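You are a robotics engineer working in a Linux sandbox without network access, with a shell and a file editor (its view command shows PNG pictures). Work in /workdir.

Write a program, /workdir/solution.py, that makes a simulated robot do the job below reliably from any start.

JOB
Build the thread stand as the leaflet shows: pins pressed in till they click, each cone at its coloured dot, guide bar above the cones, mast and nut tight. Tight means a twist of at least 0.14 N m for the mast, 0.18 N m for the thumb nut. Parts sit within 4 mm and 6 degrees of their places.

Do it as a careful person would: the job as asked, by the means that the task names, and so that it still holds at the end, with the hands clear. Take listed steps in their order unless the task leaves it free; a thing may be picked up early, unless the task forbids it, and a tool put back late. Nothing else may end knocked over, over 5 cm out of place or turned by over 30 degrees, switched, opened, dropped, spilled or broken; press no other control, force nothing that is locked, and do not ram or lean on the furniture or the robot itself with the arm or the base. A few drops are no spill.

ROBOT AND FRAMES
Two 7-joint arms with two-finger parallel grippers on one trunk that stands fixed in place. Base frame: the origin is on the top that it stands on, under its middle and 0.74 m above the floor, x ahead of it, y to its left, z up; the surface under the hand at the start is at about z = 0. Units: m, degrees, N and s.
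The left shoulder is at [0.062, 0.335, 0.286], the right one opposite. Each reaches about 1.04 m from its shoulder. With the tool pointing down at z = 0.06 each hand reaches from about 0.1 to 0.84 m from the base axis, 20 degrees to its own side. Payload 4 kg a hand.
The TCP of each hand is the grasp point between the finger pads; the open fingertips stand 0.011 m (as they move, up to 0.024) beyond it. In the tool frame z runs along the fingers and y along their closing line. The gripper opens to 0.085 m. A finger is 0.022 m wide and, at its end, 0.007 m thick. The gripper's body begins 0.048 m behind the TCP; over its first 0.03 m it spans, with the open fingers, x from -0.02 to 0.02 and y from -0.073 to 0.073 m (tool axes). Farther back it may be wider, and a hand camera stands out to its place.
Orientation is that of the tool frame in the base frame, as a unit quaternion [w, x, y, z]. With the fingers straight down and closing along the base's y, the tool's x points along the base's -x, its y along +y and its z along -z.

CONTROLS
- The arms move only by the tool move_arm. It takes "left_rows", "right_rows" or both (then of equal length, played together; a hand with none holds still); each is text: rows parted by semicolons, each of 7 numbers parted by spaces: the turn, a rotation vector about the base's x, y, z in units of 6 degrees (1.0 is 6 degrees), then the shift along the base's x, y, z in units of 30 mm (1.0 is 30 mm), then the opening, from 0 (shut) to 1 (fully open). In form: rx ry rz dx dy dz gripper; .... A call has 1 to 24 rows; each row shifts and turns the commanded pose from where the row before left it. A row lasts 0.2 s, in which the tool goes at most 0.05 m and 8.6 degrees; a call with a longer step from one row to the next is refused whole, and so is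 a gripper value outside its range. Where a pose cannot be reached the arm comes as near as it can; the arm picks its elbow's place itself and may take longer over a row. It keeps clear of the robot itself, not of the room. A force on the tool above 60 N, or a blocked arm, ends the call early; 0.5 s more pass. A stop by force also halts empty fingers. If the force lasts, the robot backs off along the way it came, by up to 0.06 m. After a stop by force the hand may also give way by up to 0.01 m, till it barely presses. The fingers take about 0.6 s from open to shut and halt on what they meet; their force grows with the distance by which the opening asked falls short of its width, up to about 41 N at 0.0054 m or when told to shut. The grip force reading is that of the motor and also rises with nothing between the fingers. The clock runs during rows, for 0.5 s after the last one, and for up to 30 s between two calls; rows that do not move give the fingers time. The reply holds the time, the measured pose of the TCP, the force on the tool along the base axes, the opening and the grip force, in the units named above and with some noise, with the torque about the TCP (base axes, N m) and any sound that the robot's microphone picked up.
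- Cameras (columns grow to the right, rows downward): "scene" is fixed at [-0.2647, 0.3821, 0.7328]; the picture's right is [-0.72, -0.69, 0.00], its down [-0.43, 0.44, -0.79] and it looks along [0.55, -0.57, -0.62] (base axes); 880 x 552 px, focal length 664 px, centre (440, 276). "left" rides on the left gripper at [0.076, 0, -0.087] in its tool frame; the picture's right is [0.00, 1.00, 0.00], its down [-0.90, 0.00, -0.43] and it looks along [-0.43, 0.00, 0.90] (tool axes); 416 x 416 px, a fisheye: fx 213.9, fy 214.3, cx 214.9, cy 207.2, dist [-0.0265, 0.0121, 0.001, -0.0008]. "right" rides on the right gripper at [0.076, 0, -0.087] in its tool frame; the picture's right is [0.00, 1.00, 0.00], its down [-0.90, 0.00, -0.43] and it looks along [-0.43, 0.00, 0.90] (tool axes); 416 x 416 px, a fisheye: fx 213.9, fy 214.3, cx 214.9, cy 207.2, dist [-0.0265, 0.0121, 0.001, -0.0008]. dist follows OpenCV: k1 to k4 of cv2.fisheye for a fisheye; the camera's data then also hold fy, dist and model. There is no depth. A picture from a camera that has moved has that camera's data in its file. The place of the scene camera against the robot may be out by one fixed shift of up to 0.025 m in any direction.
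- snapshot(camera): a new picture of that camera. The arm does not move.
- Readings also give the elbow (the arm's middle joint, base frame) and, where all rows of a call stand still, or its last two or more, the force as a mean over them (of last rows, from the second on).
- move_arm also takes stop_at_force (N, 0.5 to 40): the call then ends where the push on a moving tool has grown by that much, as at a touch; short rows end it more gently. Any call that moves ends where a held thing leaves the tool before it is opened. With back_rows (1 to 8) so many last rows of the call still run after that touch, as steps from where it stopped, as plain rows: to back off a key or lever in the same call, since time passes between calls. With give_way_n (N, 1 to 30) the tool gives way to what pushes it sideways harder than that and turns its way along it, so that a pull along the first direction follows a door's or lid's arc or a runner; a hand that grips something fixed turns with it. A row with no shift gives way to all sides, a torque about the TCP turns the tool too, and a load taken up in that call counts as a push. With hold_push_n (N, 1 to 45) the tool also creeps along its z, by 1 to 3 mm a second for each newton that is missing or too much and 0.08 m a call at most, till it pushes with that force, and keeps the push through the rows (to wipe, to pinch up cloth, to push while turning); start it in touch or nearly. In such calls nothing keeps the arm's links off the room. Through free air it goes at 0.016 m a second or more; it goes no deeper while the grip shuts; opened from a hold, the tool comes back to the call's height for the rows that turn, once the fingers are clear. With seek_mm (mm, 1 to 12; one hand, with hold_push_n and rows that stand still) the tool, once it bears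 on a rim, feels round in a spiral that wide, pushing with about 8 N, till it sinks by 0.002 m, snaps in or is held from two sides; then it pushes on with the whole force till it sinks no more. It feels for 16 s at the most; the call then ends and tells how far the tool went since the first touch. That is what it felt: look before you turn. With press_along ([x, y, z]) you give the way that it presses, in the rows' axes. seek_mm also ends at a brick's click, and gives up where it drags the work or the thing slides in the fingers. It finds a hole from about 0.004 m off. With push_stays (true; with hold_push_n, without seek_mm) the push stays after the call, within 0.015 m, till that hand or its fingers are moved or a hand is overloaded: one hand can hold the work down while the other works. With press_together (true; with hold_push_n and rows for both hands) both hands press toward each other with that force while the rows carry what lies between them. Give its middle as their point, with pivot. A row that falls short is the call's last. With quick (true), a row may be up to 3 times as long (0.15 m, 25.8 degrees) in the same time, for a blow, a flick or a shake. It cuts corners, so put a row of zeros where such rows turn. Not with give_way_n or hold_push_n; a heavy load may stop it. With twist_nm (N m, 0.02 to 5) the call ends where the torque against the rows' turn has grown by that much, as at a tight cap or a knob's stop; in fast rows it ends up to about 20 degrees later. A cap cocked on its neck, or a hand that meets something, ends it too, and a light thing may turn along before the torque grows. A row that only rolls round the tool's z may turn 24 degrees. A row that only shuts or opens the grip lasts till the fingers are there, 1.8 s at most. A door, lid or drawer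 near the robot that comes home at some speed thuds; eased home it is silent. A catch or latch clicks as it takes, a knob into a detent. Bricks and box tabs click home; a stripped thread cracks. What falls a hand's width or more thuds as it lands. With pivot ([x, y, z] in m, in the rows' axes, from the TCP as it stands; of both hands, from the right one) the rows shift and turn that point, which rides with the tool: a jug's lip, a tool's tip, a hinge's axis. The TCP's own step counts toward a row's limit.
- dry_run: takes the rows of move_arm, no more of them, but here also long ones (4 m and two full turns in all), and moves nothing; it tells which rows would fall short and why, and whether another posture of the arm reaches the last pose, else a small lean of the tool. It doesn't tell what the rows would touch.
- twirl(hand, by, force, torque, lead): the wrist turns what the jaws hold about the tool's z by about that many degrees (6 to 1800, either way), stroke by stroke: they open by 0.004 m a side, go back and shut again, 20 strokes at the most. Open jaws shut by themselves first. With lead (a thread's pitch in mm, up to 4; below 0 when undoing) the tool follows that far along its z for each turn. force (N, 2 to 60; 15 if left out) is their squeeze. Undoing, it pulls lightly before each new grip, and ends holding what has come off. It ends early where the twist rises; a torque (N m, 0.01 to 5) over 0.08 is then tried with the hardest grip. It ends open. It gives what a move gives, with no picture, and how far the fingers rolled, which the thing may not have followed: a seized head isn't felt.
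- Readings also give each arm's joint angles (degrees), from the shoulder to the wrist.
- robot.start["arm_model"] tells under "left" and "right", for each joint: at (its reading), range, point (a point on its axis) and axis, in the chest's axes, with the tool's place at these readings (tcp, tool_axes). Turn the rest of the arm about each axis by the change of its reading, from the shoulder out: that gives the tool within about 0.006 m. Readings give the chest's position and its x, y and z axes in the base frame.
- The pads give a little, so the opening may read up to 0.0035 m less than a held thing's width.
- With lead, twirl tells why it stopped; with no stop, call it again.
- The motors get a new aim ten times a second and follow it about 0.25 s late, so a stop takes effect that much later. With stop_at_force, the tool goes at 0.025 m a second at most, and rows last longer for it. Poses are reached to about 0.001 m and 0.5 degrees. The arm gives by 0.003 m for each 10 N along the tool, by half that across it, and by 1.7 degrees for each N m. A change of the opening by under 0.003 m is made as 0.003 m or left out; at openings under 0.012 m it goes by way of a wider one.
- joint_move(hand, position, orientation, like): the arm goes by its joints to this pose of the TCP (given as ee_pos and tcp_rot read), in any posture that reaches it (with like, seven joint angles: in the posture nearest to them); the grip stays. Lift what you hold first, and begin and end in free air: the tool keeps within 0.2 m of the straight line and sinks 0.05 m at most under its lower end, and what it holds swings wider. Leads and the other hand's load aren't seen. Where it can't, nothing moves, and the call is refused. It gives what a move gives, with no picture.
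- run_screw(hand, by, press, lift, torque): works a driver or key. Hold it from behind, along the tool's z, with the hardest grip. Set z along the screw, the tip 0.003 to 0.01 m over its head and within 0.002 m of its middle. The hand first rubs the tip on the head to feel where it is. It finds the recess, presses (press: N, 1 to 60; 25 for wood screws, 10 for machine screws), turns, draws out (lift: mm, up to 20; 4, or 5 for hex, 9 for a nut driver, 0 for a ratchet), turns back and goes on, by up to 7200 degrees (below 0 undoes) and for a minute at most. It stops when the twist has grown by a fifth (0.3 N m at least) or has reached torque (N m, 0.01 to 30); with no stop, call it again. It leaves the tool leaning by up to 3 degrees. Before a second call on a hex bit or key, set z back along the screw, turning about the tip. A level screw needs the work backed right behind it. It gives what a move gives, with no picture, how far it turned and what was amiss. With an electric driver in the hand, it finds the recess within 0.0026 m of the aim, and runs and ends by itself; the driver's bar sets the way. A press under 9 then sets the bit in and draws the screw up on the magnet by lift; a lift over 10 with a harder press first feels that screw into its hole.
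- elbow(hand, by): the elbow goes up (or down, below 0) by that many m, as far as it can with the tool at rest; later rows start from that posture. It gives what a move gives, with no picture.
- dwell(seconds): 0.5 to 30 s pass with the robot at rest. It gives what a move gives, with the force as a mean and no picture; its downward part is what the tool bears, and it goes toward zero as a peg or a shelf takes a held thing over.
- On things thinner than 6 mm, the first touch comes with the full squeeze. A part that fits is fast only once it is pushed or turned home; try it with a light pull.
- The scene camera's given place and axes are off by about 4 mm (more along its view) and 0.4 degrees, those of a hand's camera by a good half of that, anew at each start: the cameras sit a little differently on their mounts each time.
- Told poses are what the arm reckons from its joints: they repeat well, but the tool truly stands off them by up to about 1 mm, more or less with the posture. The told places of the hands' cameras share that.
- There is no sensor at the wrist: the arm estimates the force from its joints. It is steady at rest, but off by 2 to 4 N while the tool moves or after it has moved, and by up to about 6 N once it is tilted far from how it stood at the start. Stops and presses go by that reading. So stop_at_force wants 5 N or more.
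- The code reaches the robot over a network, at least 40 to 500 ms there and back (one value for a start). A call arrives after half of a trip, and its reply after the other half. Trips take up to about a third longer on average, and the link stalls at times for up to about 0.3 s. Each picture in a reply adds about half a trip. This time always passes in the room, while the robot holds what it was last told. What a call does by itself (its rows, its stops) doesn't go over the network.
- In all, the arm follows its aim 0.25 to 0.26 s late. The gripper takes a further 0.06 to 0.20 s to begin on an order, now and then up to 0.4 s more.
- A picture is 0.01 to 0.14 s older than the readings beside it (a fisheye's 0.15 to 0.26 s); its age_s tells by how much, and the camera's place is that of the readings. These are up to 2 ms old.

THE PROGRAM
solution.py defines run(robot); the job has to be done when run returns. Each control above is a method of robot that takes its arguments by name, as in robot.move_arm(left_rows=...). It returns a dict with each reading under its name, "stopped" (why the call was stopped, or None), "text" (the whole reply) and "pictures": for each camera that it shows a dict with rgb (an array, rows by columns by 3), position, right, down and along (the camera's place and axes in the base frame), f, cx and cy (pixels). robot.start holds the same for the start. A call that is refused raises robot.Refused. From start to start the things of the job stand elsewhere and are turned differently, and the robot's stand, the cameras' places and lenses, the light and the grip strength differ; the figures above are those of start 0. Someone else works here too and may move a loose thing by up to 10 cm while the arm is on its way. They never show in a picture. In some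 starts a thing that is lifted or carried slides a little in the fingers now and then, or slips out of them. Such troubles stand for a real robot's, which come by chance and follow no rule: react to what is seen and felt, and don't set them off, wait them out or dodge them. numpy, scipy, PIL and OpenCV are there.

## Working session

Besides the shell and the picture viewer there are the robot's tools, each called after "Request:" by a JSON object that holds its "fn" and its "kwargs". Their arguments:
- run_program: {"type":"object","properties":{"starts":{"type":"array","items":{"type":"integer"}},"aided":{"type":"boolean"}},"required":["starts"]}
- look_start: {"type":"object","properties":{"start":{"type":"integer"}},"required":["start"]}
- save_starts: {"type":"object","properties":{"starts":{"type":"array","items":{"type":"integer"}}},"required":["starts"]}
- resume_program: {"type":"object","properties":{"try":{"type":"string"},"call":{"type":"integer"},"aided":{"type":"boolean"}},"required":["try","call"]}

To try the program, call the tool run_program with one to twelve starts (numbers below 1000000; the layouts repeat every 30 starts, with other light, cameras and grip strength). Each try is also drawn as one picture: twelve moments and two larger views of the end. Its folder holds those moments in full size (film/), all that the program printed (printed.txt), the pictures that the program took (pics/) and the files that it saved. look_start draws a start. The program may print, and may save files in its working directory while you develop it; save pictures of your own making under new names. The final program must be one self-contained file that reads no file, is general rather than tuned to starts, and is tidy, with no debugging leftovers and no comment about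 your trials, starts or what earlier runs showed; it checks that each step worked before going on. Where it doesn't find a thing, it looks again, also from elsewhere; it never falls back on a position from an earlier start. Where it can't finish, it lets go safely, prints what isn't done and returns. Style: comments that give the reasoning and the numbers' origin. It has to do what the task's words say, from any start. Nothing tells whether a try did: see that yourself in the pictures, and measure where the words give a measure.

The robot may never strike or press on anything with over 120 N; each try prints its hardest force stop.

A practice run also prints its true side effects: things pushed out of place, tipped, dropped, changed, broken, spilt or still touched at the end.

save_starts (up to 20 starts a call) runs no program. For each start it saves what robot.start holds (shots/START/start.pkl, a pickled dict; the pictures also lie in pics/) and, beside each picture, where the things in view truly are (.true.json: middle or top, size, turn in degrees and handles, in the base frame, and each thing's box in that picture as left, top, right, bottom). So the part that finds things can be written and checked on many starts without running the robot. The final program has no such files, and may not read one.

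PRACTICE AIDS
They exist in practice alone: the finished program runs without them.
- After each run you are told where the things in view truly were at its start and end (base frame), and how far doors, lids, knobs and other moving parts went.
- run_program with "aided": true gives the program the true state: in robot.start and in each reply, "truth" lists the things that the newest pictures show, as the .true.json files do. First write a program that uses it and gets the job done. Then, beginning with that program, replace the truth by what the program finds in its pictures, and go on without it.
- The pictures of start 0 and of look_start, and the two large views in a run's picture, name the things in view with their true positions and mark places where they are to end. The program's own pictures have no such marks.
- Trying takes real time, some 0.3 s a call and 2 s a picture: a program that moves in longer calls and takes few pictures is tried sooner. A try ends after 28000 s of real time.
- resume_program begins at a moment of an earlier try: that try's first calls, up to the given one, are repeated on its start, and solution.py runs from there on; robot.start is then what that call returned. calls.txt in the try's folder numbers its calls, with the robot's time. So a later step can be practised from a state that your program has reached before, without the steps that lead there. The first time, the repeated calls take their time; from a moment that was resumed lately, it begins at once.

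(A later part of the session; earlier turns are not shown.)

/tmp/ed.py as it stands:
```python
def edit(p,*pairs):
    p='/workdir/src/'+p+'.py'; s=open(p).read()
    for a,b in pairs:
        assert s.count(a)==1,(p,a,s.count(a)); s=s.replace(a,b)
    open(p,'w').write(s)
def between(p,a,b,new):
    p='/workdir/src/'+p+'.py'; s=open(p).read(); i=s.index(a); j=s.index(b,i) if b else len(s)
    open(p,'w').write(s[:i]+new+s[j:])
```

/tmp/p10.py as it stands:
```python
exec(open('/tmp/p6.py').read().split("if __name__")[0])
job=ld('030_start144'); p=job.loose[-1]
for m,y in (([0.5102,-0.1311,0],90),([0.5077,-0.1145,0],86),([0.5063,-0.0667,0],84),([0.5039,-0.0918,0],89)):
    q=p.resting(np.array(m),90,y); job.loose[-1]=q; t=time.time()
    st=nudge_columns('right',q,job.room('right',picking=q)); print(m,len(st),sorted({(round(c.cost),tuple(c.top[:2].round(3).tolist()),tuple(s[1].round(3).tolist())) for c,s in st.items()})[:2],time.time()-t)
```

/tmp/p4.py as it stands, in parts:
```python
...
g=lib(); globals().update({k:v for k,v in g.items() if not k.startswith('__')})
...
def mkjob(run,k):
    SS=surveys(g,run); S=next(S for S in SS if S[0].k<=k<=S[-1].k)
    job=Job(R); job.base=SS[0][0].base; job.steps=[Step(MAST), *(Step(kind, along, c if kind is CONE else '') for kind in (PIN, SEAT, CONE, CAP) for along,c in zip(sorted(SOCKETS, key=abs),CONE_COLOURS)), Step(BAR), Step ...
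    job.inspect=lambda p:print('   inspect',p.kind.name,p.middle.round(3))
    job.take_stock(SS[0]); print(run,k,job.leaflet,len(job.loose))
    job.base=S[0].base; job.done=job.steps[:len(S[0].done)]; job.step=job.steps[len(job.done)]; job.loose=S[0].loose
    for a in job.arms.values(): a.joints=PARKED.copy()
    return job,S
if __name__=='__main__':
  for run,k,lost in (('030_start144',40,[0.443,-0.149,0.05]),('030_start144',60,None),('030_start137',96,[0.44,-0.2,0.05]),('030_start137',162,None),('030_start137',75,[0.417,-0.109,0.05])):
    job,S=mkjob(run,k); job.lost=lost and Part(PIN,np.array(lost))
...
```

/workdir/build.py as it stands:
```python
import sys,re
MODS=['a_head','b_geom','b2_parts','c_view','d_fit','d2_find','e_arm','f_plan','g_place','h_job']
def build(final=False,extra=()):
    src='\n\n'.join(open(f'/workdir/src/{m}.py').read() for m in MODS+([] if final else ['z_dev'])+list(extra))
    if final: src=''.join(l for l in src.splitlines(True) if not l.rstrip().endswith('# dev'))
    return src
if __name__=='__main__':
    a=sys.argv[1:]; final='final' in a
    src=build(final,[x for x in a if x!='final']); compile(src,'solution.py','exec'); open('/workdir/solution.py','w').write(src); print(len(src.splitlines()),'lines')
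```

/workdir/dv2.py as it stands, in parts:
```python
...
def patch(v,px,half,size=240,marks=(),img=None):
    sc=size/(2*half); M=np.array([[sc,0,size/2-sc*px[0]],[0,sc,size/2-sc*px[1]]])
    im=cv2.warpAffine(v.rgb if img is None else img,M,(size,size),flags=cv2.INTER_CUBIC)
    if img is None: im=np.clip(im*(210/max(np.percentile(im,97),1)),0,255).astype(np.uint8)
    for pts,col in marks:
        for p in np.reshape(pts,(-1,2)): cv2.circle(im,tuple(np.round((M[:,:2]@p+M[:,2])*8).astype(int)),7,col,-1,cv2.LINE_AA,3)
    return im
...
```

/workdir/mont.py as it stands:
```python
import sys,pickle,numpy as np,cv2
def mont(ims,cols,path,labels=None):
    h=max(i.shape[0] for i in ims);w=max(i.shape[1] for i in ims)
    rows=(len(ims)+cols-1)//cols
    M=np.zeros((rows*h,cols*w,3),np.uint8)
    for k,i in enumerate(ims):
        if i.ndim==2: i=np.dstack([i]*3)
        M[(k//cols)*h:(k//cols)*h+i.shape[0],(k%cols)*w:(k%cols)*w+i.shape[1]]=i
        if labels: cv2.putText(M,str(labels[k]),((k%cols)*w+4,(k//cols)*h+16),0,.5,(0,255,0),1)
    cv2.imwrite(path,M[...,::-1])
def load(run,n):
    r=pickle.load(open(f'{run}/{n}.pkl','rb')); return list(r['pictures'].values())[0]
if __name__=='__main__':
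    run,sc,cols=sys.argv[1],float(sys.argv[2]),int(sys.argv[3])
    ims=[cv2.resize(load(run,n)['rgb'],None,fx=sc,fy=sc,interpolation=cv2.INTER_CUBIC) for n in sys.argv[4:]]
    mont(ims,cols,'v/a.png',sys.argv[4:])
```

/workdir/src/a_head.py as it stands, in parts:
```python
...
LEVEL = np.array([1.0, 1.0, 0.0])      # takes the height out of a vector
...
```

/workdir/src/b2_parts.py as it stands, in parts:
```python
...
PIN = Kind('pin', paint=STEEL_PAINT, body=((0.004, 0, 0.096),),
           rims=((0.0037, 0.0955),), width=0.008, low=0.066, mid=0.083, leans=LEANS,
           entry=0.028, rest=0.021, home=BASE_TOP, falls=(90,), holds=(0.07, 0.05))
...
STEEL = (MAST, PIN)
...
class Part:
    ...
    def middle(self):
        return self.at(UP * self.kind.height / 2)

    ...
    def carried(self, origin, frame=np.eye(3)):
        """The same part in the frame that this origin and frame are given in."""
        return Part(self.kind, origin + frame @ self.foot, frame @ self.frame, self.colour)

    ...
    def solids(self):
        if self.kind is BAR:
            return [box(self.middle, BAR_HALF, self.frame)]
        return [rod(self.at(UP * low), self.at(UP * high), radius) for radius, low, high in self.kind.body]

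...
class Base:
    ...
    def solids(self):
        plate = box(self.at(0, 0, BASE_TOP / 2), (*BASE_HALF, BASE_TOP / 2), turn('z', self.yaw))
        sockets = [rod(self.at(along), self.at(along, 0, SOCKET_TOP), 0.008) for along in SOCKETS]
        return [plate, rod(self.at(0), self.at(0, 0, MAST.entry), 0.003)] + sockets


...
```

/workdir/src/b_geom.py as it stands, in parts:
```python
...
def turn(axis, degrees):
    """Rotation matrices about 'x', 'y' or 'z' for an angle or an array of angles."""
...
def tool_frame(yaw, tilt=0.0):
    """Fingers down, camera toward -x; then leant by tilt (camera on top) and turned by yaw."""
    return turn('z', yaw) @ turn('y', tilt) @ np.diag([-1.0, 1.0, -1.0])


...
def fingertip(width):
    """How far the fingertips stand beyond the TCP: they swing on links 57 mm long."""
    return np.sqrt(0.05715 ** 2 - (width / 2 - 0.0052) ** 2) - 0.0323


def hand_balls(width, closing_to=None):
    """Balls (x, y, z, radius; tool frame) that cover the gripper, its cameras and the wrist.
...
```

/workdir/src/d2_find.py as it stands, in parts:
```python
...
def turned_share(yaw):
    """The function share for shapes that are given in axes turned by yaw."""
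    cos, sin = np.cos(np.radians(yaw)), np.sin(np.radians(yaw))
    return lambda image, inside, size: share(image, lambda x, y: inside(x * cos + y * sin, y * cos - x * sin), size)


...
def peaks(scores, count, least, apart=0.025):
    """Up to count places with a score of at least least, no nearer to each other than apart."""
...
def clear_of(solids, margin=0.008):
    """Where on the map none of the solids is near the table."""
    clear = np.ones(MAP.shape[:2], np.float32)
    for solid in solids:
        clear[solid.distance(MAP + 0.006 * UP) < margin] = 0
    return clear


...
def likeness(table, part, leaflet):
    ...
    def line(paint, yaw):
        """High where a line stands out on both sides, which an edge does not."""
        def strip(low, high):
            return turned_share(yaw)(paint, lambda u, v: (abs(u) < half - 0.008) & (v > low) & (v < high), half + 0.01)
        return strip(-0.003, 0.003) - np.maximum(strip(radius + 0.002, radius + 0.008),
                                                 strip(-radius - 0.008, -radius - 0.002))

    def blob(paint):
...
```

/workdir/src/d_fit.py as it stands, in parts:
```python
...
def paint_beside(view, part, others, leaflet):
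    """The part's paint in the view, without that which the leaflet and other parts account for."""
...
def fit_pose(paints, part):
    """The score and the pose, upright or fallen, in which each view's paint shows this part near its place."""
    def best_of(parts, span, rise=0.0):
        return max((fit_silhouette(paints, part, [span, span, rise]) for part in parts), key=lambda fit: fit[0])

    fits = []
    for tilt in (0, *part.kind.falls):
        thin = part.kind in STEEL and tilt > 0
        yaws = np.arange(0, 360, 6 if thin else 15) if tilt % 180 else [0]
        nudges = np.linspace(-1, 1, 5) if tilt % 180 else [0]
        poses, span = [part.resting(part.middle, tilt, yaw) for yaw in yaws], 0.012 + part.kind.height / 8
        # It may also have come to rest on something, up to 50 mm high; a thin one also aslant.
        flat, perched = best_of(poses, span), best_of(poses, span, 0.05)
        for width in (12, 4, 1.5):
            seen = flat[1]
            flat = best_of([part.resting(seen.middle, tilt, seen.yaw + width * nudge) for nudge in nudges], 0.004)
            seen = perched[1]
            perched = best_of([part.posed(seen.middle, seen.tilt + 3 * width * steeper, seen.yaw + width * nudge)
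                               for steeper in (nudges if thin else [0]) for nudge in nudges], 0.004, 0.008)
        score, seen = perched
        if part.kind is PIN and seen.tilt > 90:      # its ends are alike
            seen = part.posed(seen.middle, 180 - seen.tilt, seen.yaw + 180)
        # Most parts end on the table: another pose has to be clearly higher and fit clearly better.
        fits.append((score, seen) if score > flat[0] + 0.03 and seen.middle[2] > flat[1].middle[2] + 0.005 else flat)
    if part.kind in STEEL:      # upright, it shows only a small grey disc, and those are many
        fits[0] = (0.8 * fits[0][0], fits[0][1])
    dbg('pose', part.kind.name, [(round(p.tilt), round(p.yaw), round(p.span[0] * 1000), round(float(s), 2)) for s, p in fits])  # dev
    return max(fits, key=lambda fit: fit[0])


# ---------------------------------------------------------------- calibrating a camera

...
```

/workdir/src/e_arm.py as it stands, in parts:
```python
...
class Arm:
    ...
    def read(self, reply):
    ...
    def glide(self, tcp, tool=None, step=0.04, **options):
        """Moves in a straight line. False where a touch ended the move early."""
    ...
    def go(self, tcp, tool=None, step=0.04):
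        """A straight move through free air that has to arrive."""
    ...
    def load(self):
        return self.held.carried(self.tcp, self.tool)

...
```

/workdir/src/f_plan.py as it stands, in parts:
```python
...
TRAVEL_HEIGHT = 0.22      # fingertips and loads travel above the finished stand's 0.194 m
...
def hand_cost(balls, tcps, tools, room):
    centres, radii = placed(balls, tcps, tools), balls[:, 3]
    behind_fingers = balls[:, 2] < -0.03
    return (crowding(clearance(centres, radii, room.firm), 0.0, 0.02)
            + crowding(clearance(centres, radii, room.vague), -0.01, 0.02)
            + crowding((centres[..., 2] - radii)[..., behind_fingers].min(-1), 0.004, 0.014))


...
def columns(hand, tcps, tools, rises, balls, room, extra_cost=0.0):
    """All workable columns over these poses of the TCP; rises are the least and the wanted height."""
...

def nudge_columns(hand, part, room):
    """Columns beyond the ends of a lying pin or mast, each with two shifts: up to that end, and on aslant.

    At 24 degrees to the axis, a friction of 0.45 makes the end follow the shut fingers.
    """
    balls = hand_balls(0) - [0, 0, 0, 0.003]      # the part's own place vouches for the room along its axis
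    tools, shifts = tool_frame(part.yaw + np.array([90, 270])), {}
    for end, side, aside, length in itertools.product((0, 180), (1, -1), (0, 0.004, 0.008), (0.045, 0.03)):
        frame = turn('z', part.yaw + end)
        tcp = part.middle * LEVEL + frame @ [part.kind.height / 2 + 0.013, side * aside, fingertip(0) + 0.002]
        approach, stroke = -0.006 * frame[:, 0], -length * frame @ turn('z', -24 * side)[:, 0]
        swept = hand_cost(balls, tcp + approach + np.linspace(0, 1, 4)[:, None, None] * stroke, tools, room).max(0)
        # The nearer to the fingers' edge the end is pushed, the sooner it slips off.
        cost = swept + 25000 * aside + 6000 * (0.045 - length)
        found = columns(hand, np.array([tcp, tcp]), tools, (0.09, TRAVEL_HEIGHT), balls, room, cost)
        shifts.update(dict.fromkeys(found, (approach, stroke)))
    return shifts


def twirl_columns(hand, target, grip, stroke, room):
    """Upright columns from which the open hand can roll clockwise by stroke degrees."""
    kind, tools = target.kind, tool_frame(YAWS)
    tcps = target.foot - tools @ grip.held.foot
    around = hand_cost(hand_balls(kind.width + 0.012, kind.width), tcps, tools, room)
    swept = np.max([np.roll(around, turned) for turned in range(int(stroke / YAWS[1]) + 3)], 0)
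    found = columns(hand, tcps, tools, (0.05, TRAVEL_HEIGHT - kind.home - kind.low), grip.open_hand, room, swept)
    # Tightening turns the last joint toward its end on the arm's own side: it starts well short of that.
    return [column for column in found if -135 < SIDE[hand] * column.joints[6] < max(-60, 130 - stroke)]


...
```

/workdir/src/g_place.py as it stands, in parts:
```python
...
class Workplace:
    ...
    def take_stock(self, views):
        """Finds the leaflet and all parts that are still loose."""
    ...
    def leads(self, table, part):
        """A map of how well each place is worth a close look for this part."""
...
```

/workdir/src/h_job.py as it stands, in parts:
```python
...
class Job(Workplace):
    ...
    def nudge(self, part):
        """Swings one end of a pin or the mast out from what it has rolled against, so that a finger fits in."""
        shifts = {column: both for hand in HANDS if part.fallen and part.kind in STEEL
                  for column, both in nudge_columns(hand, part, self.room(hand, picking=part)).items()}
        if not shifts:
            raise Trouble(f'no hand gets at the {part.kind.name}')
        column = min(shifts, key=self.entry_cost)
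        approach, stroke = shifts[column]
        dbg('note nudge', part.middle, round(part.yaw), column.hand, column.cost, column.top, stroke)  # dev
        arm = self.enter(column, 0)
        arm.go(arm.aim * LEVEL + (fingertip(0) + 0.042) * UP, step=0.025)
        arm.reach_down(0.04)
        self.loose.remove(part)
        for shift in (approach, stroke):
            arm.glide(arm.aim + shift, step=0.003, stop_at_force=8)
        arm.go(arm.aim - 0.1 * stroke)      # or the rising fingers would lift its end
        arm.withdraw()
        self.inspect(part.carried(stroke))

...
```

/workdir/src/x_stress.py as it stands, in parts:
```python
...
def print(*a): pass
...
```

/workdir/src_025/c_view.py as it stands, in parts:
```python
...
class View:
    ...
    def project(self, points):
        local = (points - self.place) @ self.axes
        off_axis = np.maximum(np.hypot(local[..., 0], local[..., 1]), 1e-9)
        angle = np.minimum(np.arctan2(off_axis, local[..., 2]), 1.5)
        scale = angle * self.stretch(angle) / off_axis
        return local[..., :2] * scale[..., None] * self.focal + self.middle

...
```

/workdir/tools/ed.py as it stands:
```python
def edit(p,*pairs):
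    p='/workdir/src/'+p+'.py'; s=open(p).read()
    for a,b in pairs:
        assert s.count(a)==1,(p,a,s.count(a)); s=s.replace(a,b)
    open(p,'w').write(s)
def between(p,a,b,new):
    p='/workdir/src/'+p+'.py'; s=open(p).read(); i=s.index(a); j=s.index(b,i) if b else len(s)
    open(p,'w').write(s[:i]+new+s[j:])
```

```bash
cd /workdir; python3 st.py 032_start144 | cut -c1-190; grep -n -B14 "TROUBLE the left arm does not" runs/032_start144/log.txt | sed -e 's/orientation: \[[^]]*\], //' | cut -c1-400; python3 dv.py runs/032_start144 1 3 23 24 25 38 39 40
```

```text
032_start144 
   pin at 1: #  TROUBLE resumed
   pin at 1: #39 p011 note inspect pin 0.06731794 [ 0.4546 -0.1441  0.048 ] 0 0
   pin at 1: #51 p014 note inspect pin 0.44158447 [ 0.5102 -0.1322  0.004 ] 90 91
   pin at 4: #82 p017 note nudge [ 0.5102 -0.1322  0.004 ] 91 right 372.2936 [ 0.5014 -0.0713  0.2466] [-0.0178 -0.0413  0.    ]
   pin at 4: #100 p020 note inspect pin 0.3727273 [ 0.5076 -0.1553  0.004 ] 90 93
   pin at 4: #100 p020 note nudge [ 0.5076 -0.1553  0.004 ] 93 right 256.274 [ 0.5001 -0.0947  0.2466] [-0.0159 -0.0421  0.    ]
   pin at 4: #118 p023 note inspect pin 0.36017653 [ 0.5056 -0.1894  0.004 ] 90 96
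   pin at 4: #118 p023 note nudge [ 0.5056 -0.1894  0.004 ] 96 left 136.2137 [ 0.4993 -0.1288  0.2466] [-0.0139 -0.0428  0.    ]
   pin at 4: #139 p026 note inspect pin 0.40912247 [ 0.5035 -0.2313  0.004 ] 90 98
   pin at 4: #139 p026 note nudge [ 0.5035 -0.2313  0.004 ] 98 left 125.9271 [ 0.495  -0.1709  0.2466] [-0.0124 -0.0433  0.    ]
   pin at 4: #149 p026 TROUBLE the left arm does not reach [ 0.485 -0.216  0.247]
   pin at 4: #187 p037 note inspect pin 0.28755057 [ 0.6436 -0.7204  0.004 ] 90 -1
   pin at 4: #187 p037 TROUBLE no hand gets at the pin
279-   peak 0.0462 [ 0.182 -0.326]
280-   peak 0.0431 [0.12  0.074]
281-   next 0.0429 [ 0.288 -0.564]
282-note nudge [ 0.5035 -0.2313  0.004 ] 98 left 125.9271 [ 0.495  -0.1709  0.2466] [-0.0124 -0.0433  0.    ]
283-  #140 move_arm {left_rows: 1x[0.00000 0.00000 0.00000 0.00000 0.00000 0.00000 0.00000]} | t=893.7 p=[0.4794, -0.2387, 0.1461] F=[-0.2, -0.4, -1.9] w=0.0 g=31.5 J=[53.0, 69.2, -3.1, 17.2, 2.8, 93.6, 98.4] stop=None []
284-  #141 joint_move {hand: left, position: [0.495, -0.1709, 0.2466], like: [49.0, 56.7, -0.0, 26.2, 0.0, 97.1, 123.0]} | t=895.7 p=[0.4955, -0.1704, 0.2463] F=[0.8, -0.4, 0.5] w=0.0 g=31.6 J=[48.3, 56.6, -2.3, 26.4, 1.8, 96.9, 122.7] stop=None []
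285-  #142 move_arm {left_rows: 8x[0.00000 0.00000 0.00000 0.00000 0.00000 -0.75000 0.00000]} | t=897.9 p=[0.4949, -0.1708, 0.0674] F=[-0.6, -0.9, 0.0] w=0.0 g=31.4 J=[48.3, 61.4, -1.5, 49.3, 1.4, 69.3, 122.5] stop=None []
286-  #143 move_arm {left_rows: 10x[0.00000 0.00000 0.00000 0.00000 0.00000 -0.13333 0.00000], stop_at_force: 6} | t=900.4 p=[0.4953, -0.171, 0.0261] F=[0.1, 0.8, -0.8] w=0.0 g=31.0 J=[48.2, 64.3, -1.8, 50.7, 1.8, 65.0, 122.3] stop=None []
287-  #144 move_arm {left_rows: 3x[0.00000 0.00000 0.00000 0.00928 -0.06602 0.00000 0.00000], stop_at_force: 8} | t=901.6 p=[0.4957, -0.1766, 0.0266] F=[2.2, 1.0, -0.1] w=0.0 g=31.2 J=[48.5, 65.0, -1.8, 49.0, 1.8, 66.0, 122.1] stop=None []
288-  #145 move_arm {left_rows: 16x[0.00000 0.00000 0.00000 -0.02584 -0.09012 0.00000 0.00000], stop_at_force: 8} | t=905.3 p=[0.4831, -0.2204, 0.0268] F=[2.3, -1.3, 0.4] w=0.0 g=31.5 J=[51.8, 69.8, -1.8, 37.9, 1.8, 72.3, 119.1] stop=None []
289-  #146 move_arm {left_rows: 1x[0.00000 0.00000 0.00000 0.04135 0.14419 0.00000 0.00000]} | t=906.1 p=[0.4843, -0.2154, 0.0261] F=[-1.0, -1.1, -2.0] w=0.0 g=31.3 J=[51.4, 69.2, -1.9, 39.5, 1.8, 71.4, 119.4] stop=None []
290-  #147 move_arm {left_rows: 6x[0.00000 0.00000 0.00000 0.00000 0.00000 1.22222 0.00000]} | t=908.5 p=[0.4834, -0.215, 0.2326] F=[-0.6, -0.8, -0.3] w=0.0 g=30.8 J=[52.0, 68.7, -0.6, 2.2, 0.5, 108.9, 120.0] stop=None [left hand out of reach, approached as far as the arm can: row 6 (row 6: joint 4 at its end (1 is at the shoulder); short by 0.014 m and 0.0 degrees)]
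291-  #148 move_arm {left_rows: 1x[0.03676 0.02171 -0.00406 0.04270 -0.02672 0.46710 0.00000]} | t=909.6 p=[0.4832, -0.2147, 0.2363] F=[1.5, 0.5, 0.8] w=0.0 g=31.3 J=[52.0, 68.9, -0.5, 1.0, 0.4, 109.7, 120.0] stop=None [left hand out of reach, approached as far as the arm can: row 1 (row 1: joint 4 at its end (1 is at the shoulder); short by 0.01 m and 0.0 degrees)]
292-  #149 move_arm {left_rows: 1x[0.05580 0.02304 -0.00406 0.04936 -0.03672 0.34376 0.00000]} | t=910.5 p=[0.4833, -0.2131, 0.2406] F=[0.8, -1.4, -0.7] w=0.0 g=31.3 J=[52.0, 67.9, 1.7, 2.3, -1.7, 109.2, 120.1] stop=None [left hand out of reach, approached as far as the arm can: row 1 (row 1: joint 4 at its end (1 is at the shoulder); short by 0.007 m and 0.0 degrees)]
293:TROUBLE the left arm does not reach [ 0.485 -0.216  0.247]Traceback (most recent call last):
  File "/workdir/dv.py", line 35, in <module>
    rs=[rec(run,k) for k in ks]
        ~~~^^^^^^^
  File "/workdir/dv.py", line 4, in rec
    def rec(run,k): return pickle.load(open(f'{run}/p{k:03d}.pkl','rb'))
                                       ~~~~^^^^^^^^^^^^^^^^^^^^^^^^^^^^
FileNotFoundError: [Errno 2] No such file or directory: 'runs/032_start144/p039.pkl'
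```

View /workdir/v/a.png

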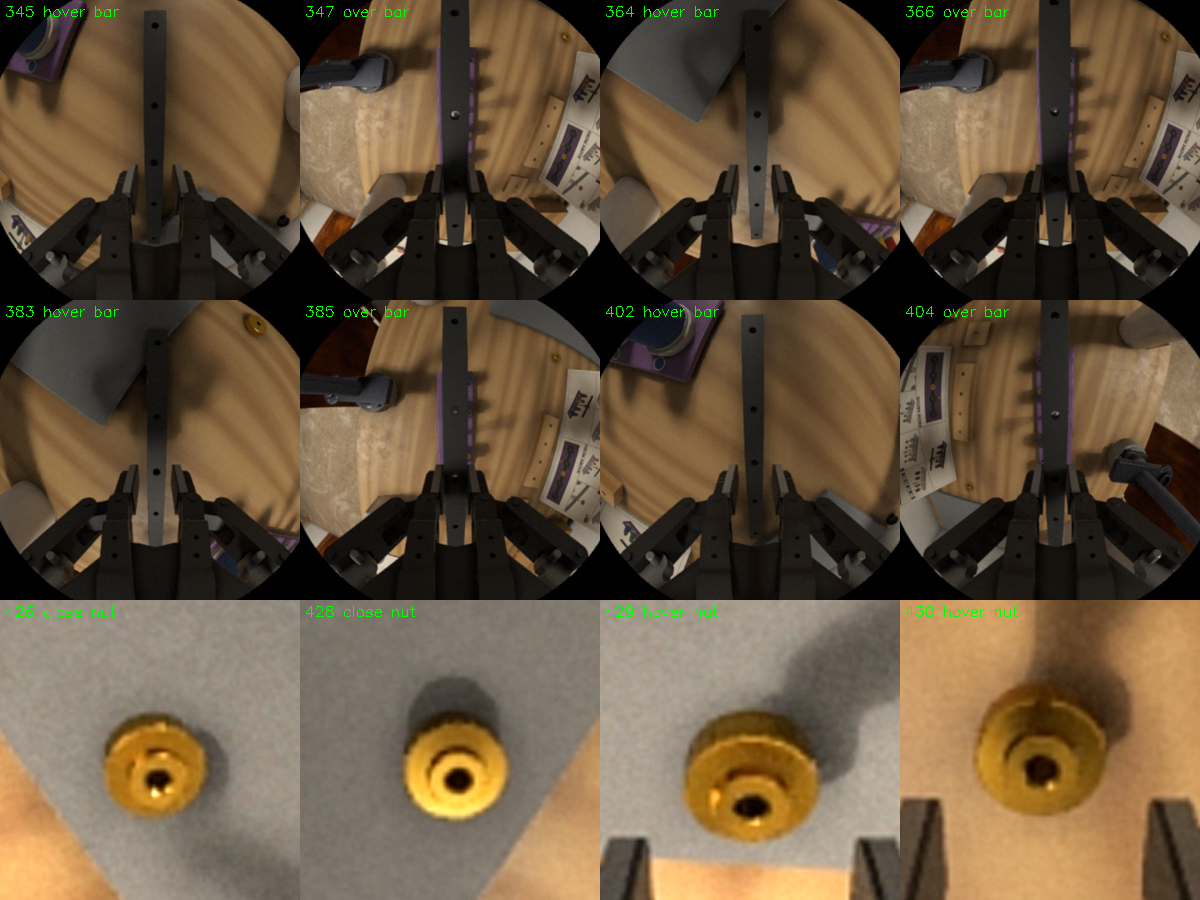

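```bash
cd /workdir && sed -n '/TROUBLE the left arm does not/,$p' runs/032_start144/log.txt | grep -v "move_arm\|joint_move" | cut -c1-200 | grep -v "^cone\|^seat\|^cap" | awk 'NR<14 || NR>42' | head -40; cat > /tmp/e7.py <<'E'
import sys; sys.path.insert(0,'/tmp')
from ed import *
between('f_plan','def nudge_columns','def twirl_columns','''def nudge_columns(hand, part, room):
    """Columns beyond the ends of a lying pin or mast, each with two shifts: up to that end, and on aslant.

    Turned like a plough, the shut fingers take the end along. Right at a wall they have room only
    square on and off its axis; their friction then moves it out by some 4 mm.
    """
    balls, shifts = hand_balls(0) - [0, 0, 0, 0.003], {}      # the part's own place vouches for the room there
    for end, side, (aside, plough), length in itertools.product(
            (0, 180), (1, -1), ((0.001, 24), (0.004, 0), (0.008, 0)), (0.045, 0.03)):
        frame = turn('z', part.yaw + end)
        tools = tool_frame(part.yaw - side * plough + np.array([90, 270]))
        tcp = part.middle * LEVEL + frame @ [part.kind.height / 2 + 0.016, side * aside, fingertip(0) + 0.002]
        approach, stroke = -0.008 * frame[:, 0], -length * frame @ turn('z', -24 * side)[:, 0]
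        swept = hand_cost(balls, tcp + approach + np.linspace(0, 1, 4)[:, None, None] * stroke, tools, room).max(0)
        cost = swept + 30000 * aside + 4000 * (0.045 - length)
        found = columns(hand, np.array([tcp, tcp]), tools, (0.09, TRAVEL_HEIGHT), balls, room, cost)
        shifts.update(dict.fromkeys(found, (approach, stroke)))
    return shifts


''')
edit('h_job',
("""        for shift in (approach, stroke):
            arm.glide(arm.aim + shift, step=0.003, stop_at_force=8)
        arm.go(arm.aim - 0.1 * stroke)      # or the rising fingers would lift its end
""","""        start = arm.aim
        for shift in (approach, stroke):
            arm.glide(arm.aim + shift, step=0.003, stop_at_force=8)
        arm.go(start + approach, step=0.01)
"""))
edit('d2_find',
('''        """High where a line stands out on both sides, which an edge does not."""
        def strip(low, high):
            return turned_share(yaw)(paint, lambda u, v: (abs(u) < half - 0.008) & (v > low) & (v < high), half + 0.01)
        return strip(-0.003, 0.003) - np.maximum(strip(radius + 0.002, radius + 0.008),
                                                 strip(-radius - 0.008, -radius - 0.002))
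''','''        """High where a line stands out on both sides and at its ends, which an edge does not."""
        def strip(aside, near=0.0, far=half - 0.008):
            return turned_share(yaw)(
                paint, lambda u, v: (abs(u) >= near) & (abs(u) < far) & (abs(v - aside) < 0.003), far + 0.018)
        return strip(0) - np.max([strip(radius + 0.005), strip(-radius - 0.005), strip(0, half + 0.01, half + 0.04)], 0)
'''))
edit('d_fit',
("""    if part.kind in STEEL:      # upright, it shows only a small grey disc, and those are many
        fits[0] = (0.8 * fits[0][0], fits[0][1])
""","""    if part.kind in STEEL:
        # Upright, it shows only a small grey disc, and those are many. Lying, it has ends, unlike a table's edge.
        (disc, upright), (line, lying) = fits
        beyond = min(best_of([lying.carried(end * part.kind.height * lying.frame[:, 2] * LEVEL)], 0.002)[0]
                     for end in (-1, 1))
        fits = [(0.8 * disc, upright), (line - max(beyond, 0), lying)]
"""))
E
python3 /tmp/e7.py; cat > /tmp/p11.py <<'E'
exec(open('/tmp/p4.py').read().split("if __name__")[0])
job,S=mkjob('030_start144',60)
A=load(g,'032_start144'); S=[v for v in A if v.tag=='survey' and v.k>26]; job.loose=S[0].loose; job.done=job.steps[:4]; job.step=job.steps[4]
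def search(table,trust,part):
    g['dbg']=print; peaks(job.leads(table,part)*trust*clear_of([s for o in job.loose for s in o.solids()],0.002),4,0.03,0.06); g['dbg']=lambda *a:None
job.search=search; job.take_stock(S)
for run,ks,P in (('032_start144',(35,36,37),[0.6436,-0.7204,0]),('030_start144',(139,140,141),[0.5264,-0.7187,0]),('030_start137',(178,179,180),[0.6238,-0.719,0]),('030_start144',(46,47,48),[0.51,-0.13,0]),('032_start144',(24,25,26),[0.5035,-0.2313,0]),('030_start137',(105,106,107),[0.514,-0.238,0])):
    part=Part(PIN,np.array(P)); paints={v:paint_beside(v,part,[],v.leaflet) for v in load(g,run,'close pin') if v.k in ks}
    s,p=fit_pose(paints,part); print(run,len(paints),round(s,2),p.middle.round(3),round(p.yaw))
mont([patch(v,v.project(np.array([0.502,-0.272,0.004])),50,300) for v in S]+[cv2.resize(v.rgb,(300,300)) for v in A if v.k in (36,37)],4,'v/a.png',[str(v.k) for v in S]+['36','37'])
E
time python3 /tmp/p11.py
```

```text
TROUBLE the left arm does not reach [ 0.485 -0.216  0.247]
  #150 snap p027 left trouble real=677
  #155 snap p028 right survey real=692
  #158 snap p029 right survey real=698
  #161 snap p030 right survey real=702
  #164 snap p031 right survey real=715
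  #169 snap p032 left survey real=729
  #172 snap p033 left survey real=746
  #175 snap p034 left survey real=751
  #178 snap p035 left survey real=757
base 0.8122432 [ 0.286 -0.216  0.   ] 95.5
base fit 0.3478 [0. 0.] -0.2012
bar 0.780632 [ 0.384 -0.26   0.   ] 88.0
note inspect pin 0.28755057 [ 0.6436 -0.7204  0.004 ] 90 -1
   next 0.1299 [ 0.32  -0.506]
   next 0.1299 [ 0.32  -0.506]
loose [('bar', '', [0.384, -0.26], 0), ('cone', 'red', [0.202, -0.608], 0), ('cone', 'yellow', [0.15, -0.436], 0), ('cone', 'green', [0.42, -0.452], 0), ('cone', 'blue', [0.338, -0.482], 0), ('seat', 
   peak 0.0631 [0.178 0.234]
   peak 0.0585 [ 0.422 -0.564]
   peak 0.0564 [0.37 0.03]
   peak 0.0491 [0.202 0.01 ]
   peak 0.046 [ 0.374 -0.05 ]
   peak 0.0456 [0.12  0.178]
   peak 0.045 [ 0.182 -0.326]
   peak 0.043 [ 0.12  -0.102]
   next 0.0426 [0.12  0.074]
TROUBLE no hand gets at the pin
  #188 snap p038 right trouble real=836
030_start144 60 (array([ 0.514, -0.136,  0.   ]), np.float64(0.0)) 19
   peak 0.1972874104976654 [ 0.62 -0.72]
   peak 0.15609940886497498 [ 0.502 -0.264]
   peak 0.12994997203350067 [ 0.32  -0.506]
   peak 0.11150159686803818 [ 0.232 -0.118]
   next 0.10870348662137985 [ 0.168 -0.208]
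032_start144 2 0.23 [ 0.66  -0.716  0.112] 0
030_start144 3 0.15 [ 0.514 -0.726  0.064] 0
030_start137 3 0.16 [ 0.641 -0.719  0.004] -1
030_start144 3 0.39 [ 0.511 -0.132  0.004] 90
032_start144 3 0.4 [ 0.503 -0.231  0.004] 98
030_start137 3 0.49 [ 0.513 -0.228  0.004] 90
real	0m47.521s
user	0m46.544s
sys	0m0.837s
```

```bash
cd /workdir && python3 /tmp/p10.py; python3 build.py x_resume
```

```text
[0.5102, -0.1311, 0] 48 [(416, (0.502, -0.067), (-0.018, -0.041, 0.0)), (424, (0.502, -0.195), (-0.018, 0.041, 0.0))] 0.11679339408874512
[0.5077, -0.1145, 0] 60 [(233, (0.502, -0.178), (-0.015, 0.042, 0.0)), (238, (0.502, -0.178), (-0.015, 0.042, 0.0))] 0.12238001823425293
[0.5063, -0.0667, 0] 48 [(201, (0.499, -0.13), (-0.014, 0.043, 0.0)), (213, (0.499, -0.13), (-0.014, 0.043, 0.0))] 0.11925721168518066
[0.5039, -0.0918, 0] 69 [(237, (0.502, -0.156), (-0.018, 0.041, 0.0)), (245, (0.502, -0.156), (-0.018, 0.041, 0.0))] 0.11072301864624023
2533 lines
```

Request:
{"fn": "resume_program", "kwargs": {"try": "030_start144", "call": 226, "aided": false}}

```text
start 144: the program ran to its end; ended at 865 s after 155 calls; force stops 0; side effects: none; picture: runs/033_start144/film.png
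truly, at the start (base frame, m): thread stand base middle [0.286, -0.216, 0.015], turned -85.0 degrees; cone seat middle [0.16, -0.234, 0.007], turned -179.0 degrees; thread cone middle [0.202, -0.61, 0.031], turned -41.0 degrees; spool cap middle [0.29, -0.018, 0.008], turned 46.0 degrees; cone seat middle [0.102, -0.016, 0.007], turned -125.0 degrees; thread cone middle [0.151, -0.437, 0.031], turned 131.0 degrees; spool cap middle [0.413, 0.109, 0.008], turned -108.0 degrees; cone seat middle [0.294, 0.108, 0.007], turned 160.0 degrees; thread cone middle [0.421, -0.454, 0.031], turned -67.0 degrees; spool cap middle [0.551, 0.133, 0.008], turned -61.0 degrees; cone seat middle [0.202, 0.111, 0.007], turned 66.0 degrees; thread cone middle [0.339, -0.484, 0.031], turned -13.0 degrees; spool cap middle [0.187, -0.138, 0.008], turned 24.0 degrees; guide bar middle [0.382, -0.261, 0.006], turned -92.0 degrees; mast middle [0.452, -0.355, 0.098], turned 164.0 degrees; spool pin middle [0.451, -0.098, 0.053], turned 179.0 degrees
truly, at the end (base frame, m): thread stand base middle [0.285, -0.216, 0.015], turned -85.0 degrees; cone seat middle [0.16, -0.234, 0.007], turned -179.0 degrees; thread cone middle [0.202, -0.61, 0.031], turned -41.0 degrees; spool cap middle [0.29, -0.018, 0.008], turned 46.0 degrees; cone seat middle [0.102, -0.016, 0.007], turned -125.0 degrees; thread cone middle [0.151, -0.437, 0.031], turned 131.0 degrees; spool cap middle [0.413, 0.109, 0.008], turned -108.0 degrees; cone seat middle [0.294, 0.108, 0.007], turned 160.0 degrees; thread cone middle [0.421, -0.454, 0.031], turned -67.0 degrees; spool cap middle [0.551, 0.133, 0.008], turned -61.0 degrees; cone seat middle [0.202, 0.111, 0.007], turned 66.0 degrees; thread cone middle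 [0.339, -0.484, 0.031], turned -13.0 degrees; spool cap middle [0.187, -0.138, 0.008], turned 24.0 degrees; guide bar middle [0.382, -0.261, 0.006], turned -92.0 degrees; mast middle [0.285, -0.216, 0.102], turned 163.0 degrees; spool pin middle [0.29, -0.269, 0.065], turned 179.0 degrees
pin at socket 1: resumed
```

```bash
cd /workdir; python3 st.py 033_start144 | cut -c1-190; grep "^plan\|^click\|^press\|^touch" runs/033_start144/log.txt | tail -16 | cut -c1-100; python3 build.py final && awk 'length>120' solution.py; grep -nE 'dbg|_quiet|note\(|\.tag|# dev' solution.py; python3 -m pyflakes solution.py 2>&1 | head; rm -rf src_033; cp -r src src_033; cp solution.py tools/solution_033.py; python3 -c "import solution"
```

```text
033_start144 
   pin at 1: #  TROUBLE resumed
   pin at 1: #39 p011 note inspect pin 0.0928964 [ 0.4897 -0.1341  0.0591] 82 96
   pin at 1: #51 p014 note inspect pin 0.29163653 [ 0.5104 -0.1324  0.004 ] 90 91
   pin at 4: #83 p017 note nudge [ 0.5104 -0.1324  0.004 ] 91 right 411.9857 [ 0.5016 -0.0686  0.2466] [-0.0178 -0.0413  0.    ]
   pin at 4: #101 p020 note inspect pin 0.35895494 [ 0.5078 -0.1556  0.004 ] 90 94
   pin at 4: #101 p020 note nudge [ 0.5078 -0.1556  0.004 ] 94 right 220.8653 [ 0.5023 -0.0918  0.2466] [-0.0154 -0.0423  0.    ]
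   pin at 4: #121 p023 note inspect pin 0.31210113 [ 0.4995 -0.1945  0.004 ] 90 105
touch pin [ 0.3851 -0.401  20.8019] [ 0.  -0.3 -2. ] False
press 0.1117 [-0.2 -0.4  4. ] False
press 0.1115 [-0.9 -1.4  9.2] False
press 0.1106 [-0.9 -1.6 10.4] False
press 0.1087 [-1.3 -1.1 10.1] False
press 0.1066 [-1.2 -1.5 11.5] True
click True
plan 239.9534 left 95.8116 [ 0.5121 -0.2408  0.004 ] -30 60
touch pin [ 0.6549 -0.6621 22.211 ] [-3.2 -3.2  0.7] False
press 0.086 [-1.6 -2.7  2.7] False
press 0.0858 [-2.8 -1.2  6.3] False
press 0.0857 [-3.2 -0.9  7.8] False
press 0.0851 [-3.4 -1.5  9.1] False
press 0.0828 [-3.5 -1.9  8.1] False
press 0.081 [-4.  -1.3  8.3] True
click True
2397 lines
python3.13: No module named pyflakes
```

```bash
cd /workdir && python3 - <<'E'
import sys; sys.path.insert(0,'/tmp')
from ed import *
edit('d_fit',("(line - max(beyond, 0), lying)","(line - max(beyond, 0) / 2, lying)"))
E
python3 build.py final && awk 'length>120' solution.py; python3 -c "import solution"; rm -rf src_033; cp -r src src_033; cp solution.py tools/solution_033.py; tail -5 solution.py
```

```text
2397 lines
        self.stand_down()


def run(robot):
    Job(robot).build()
```

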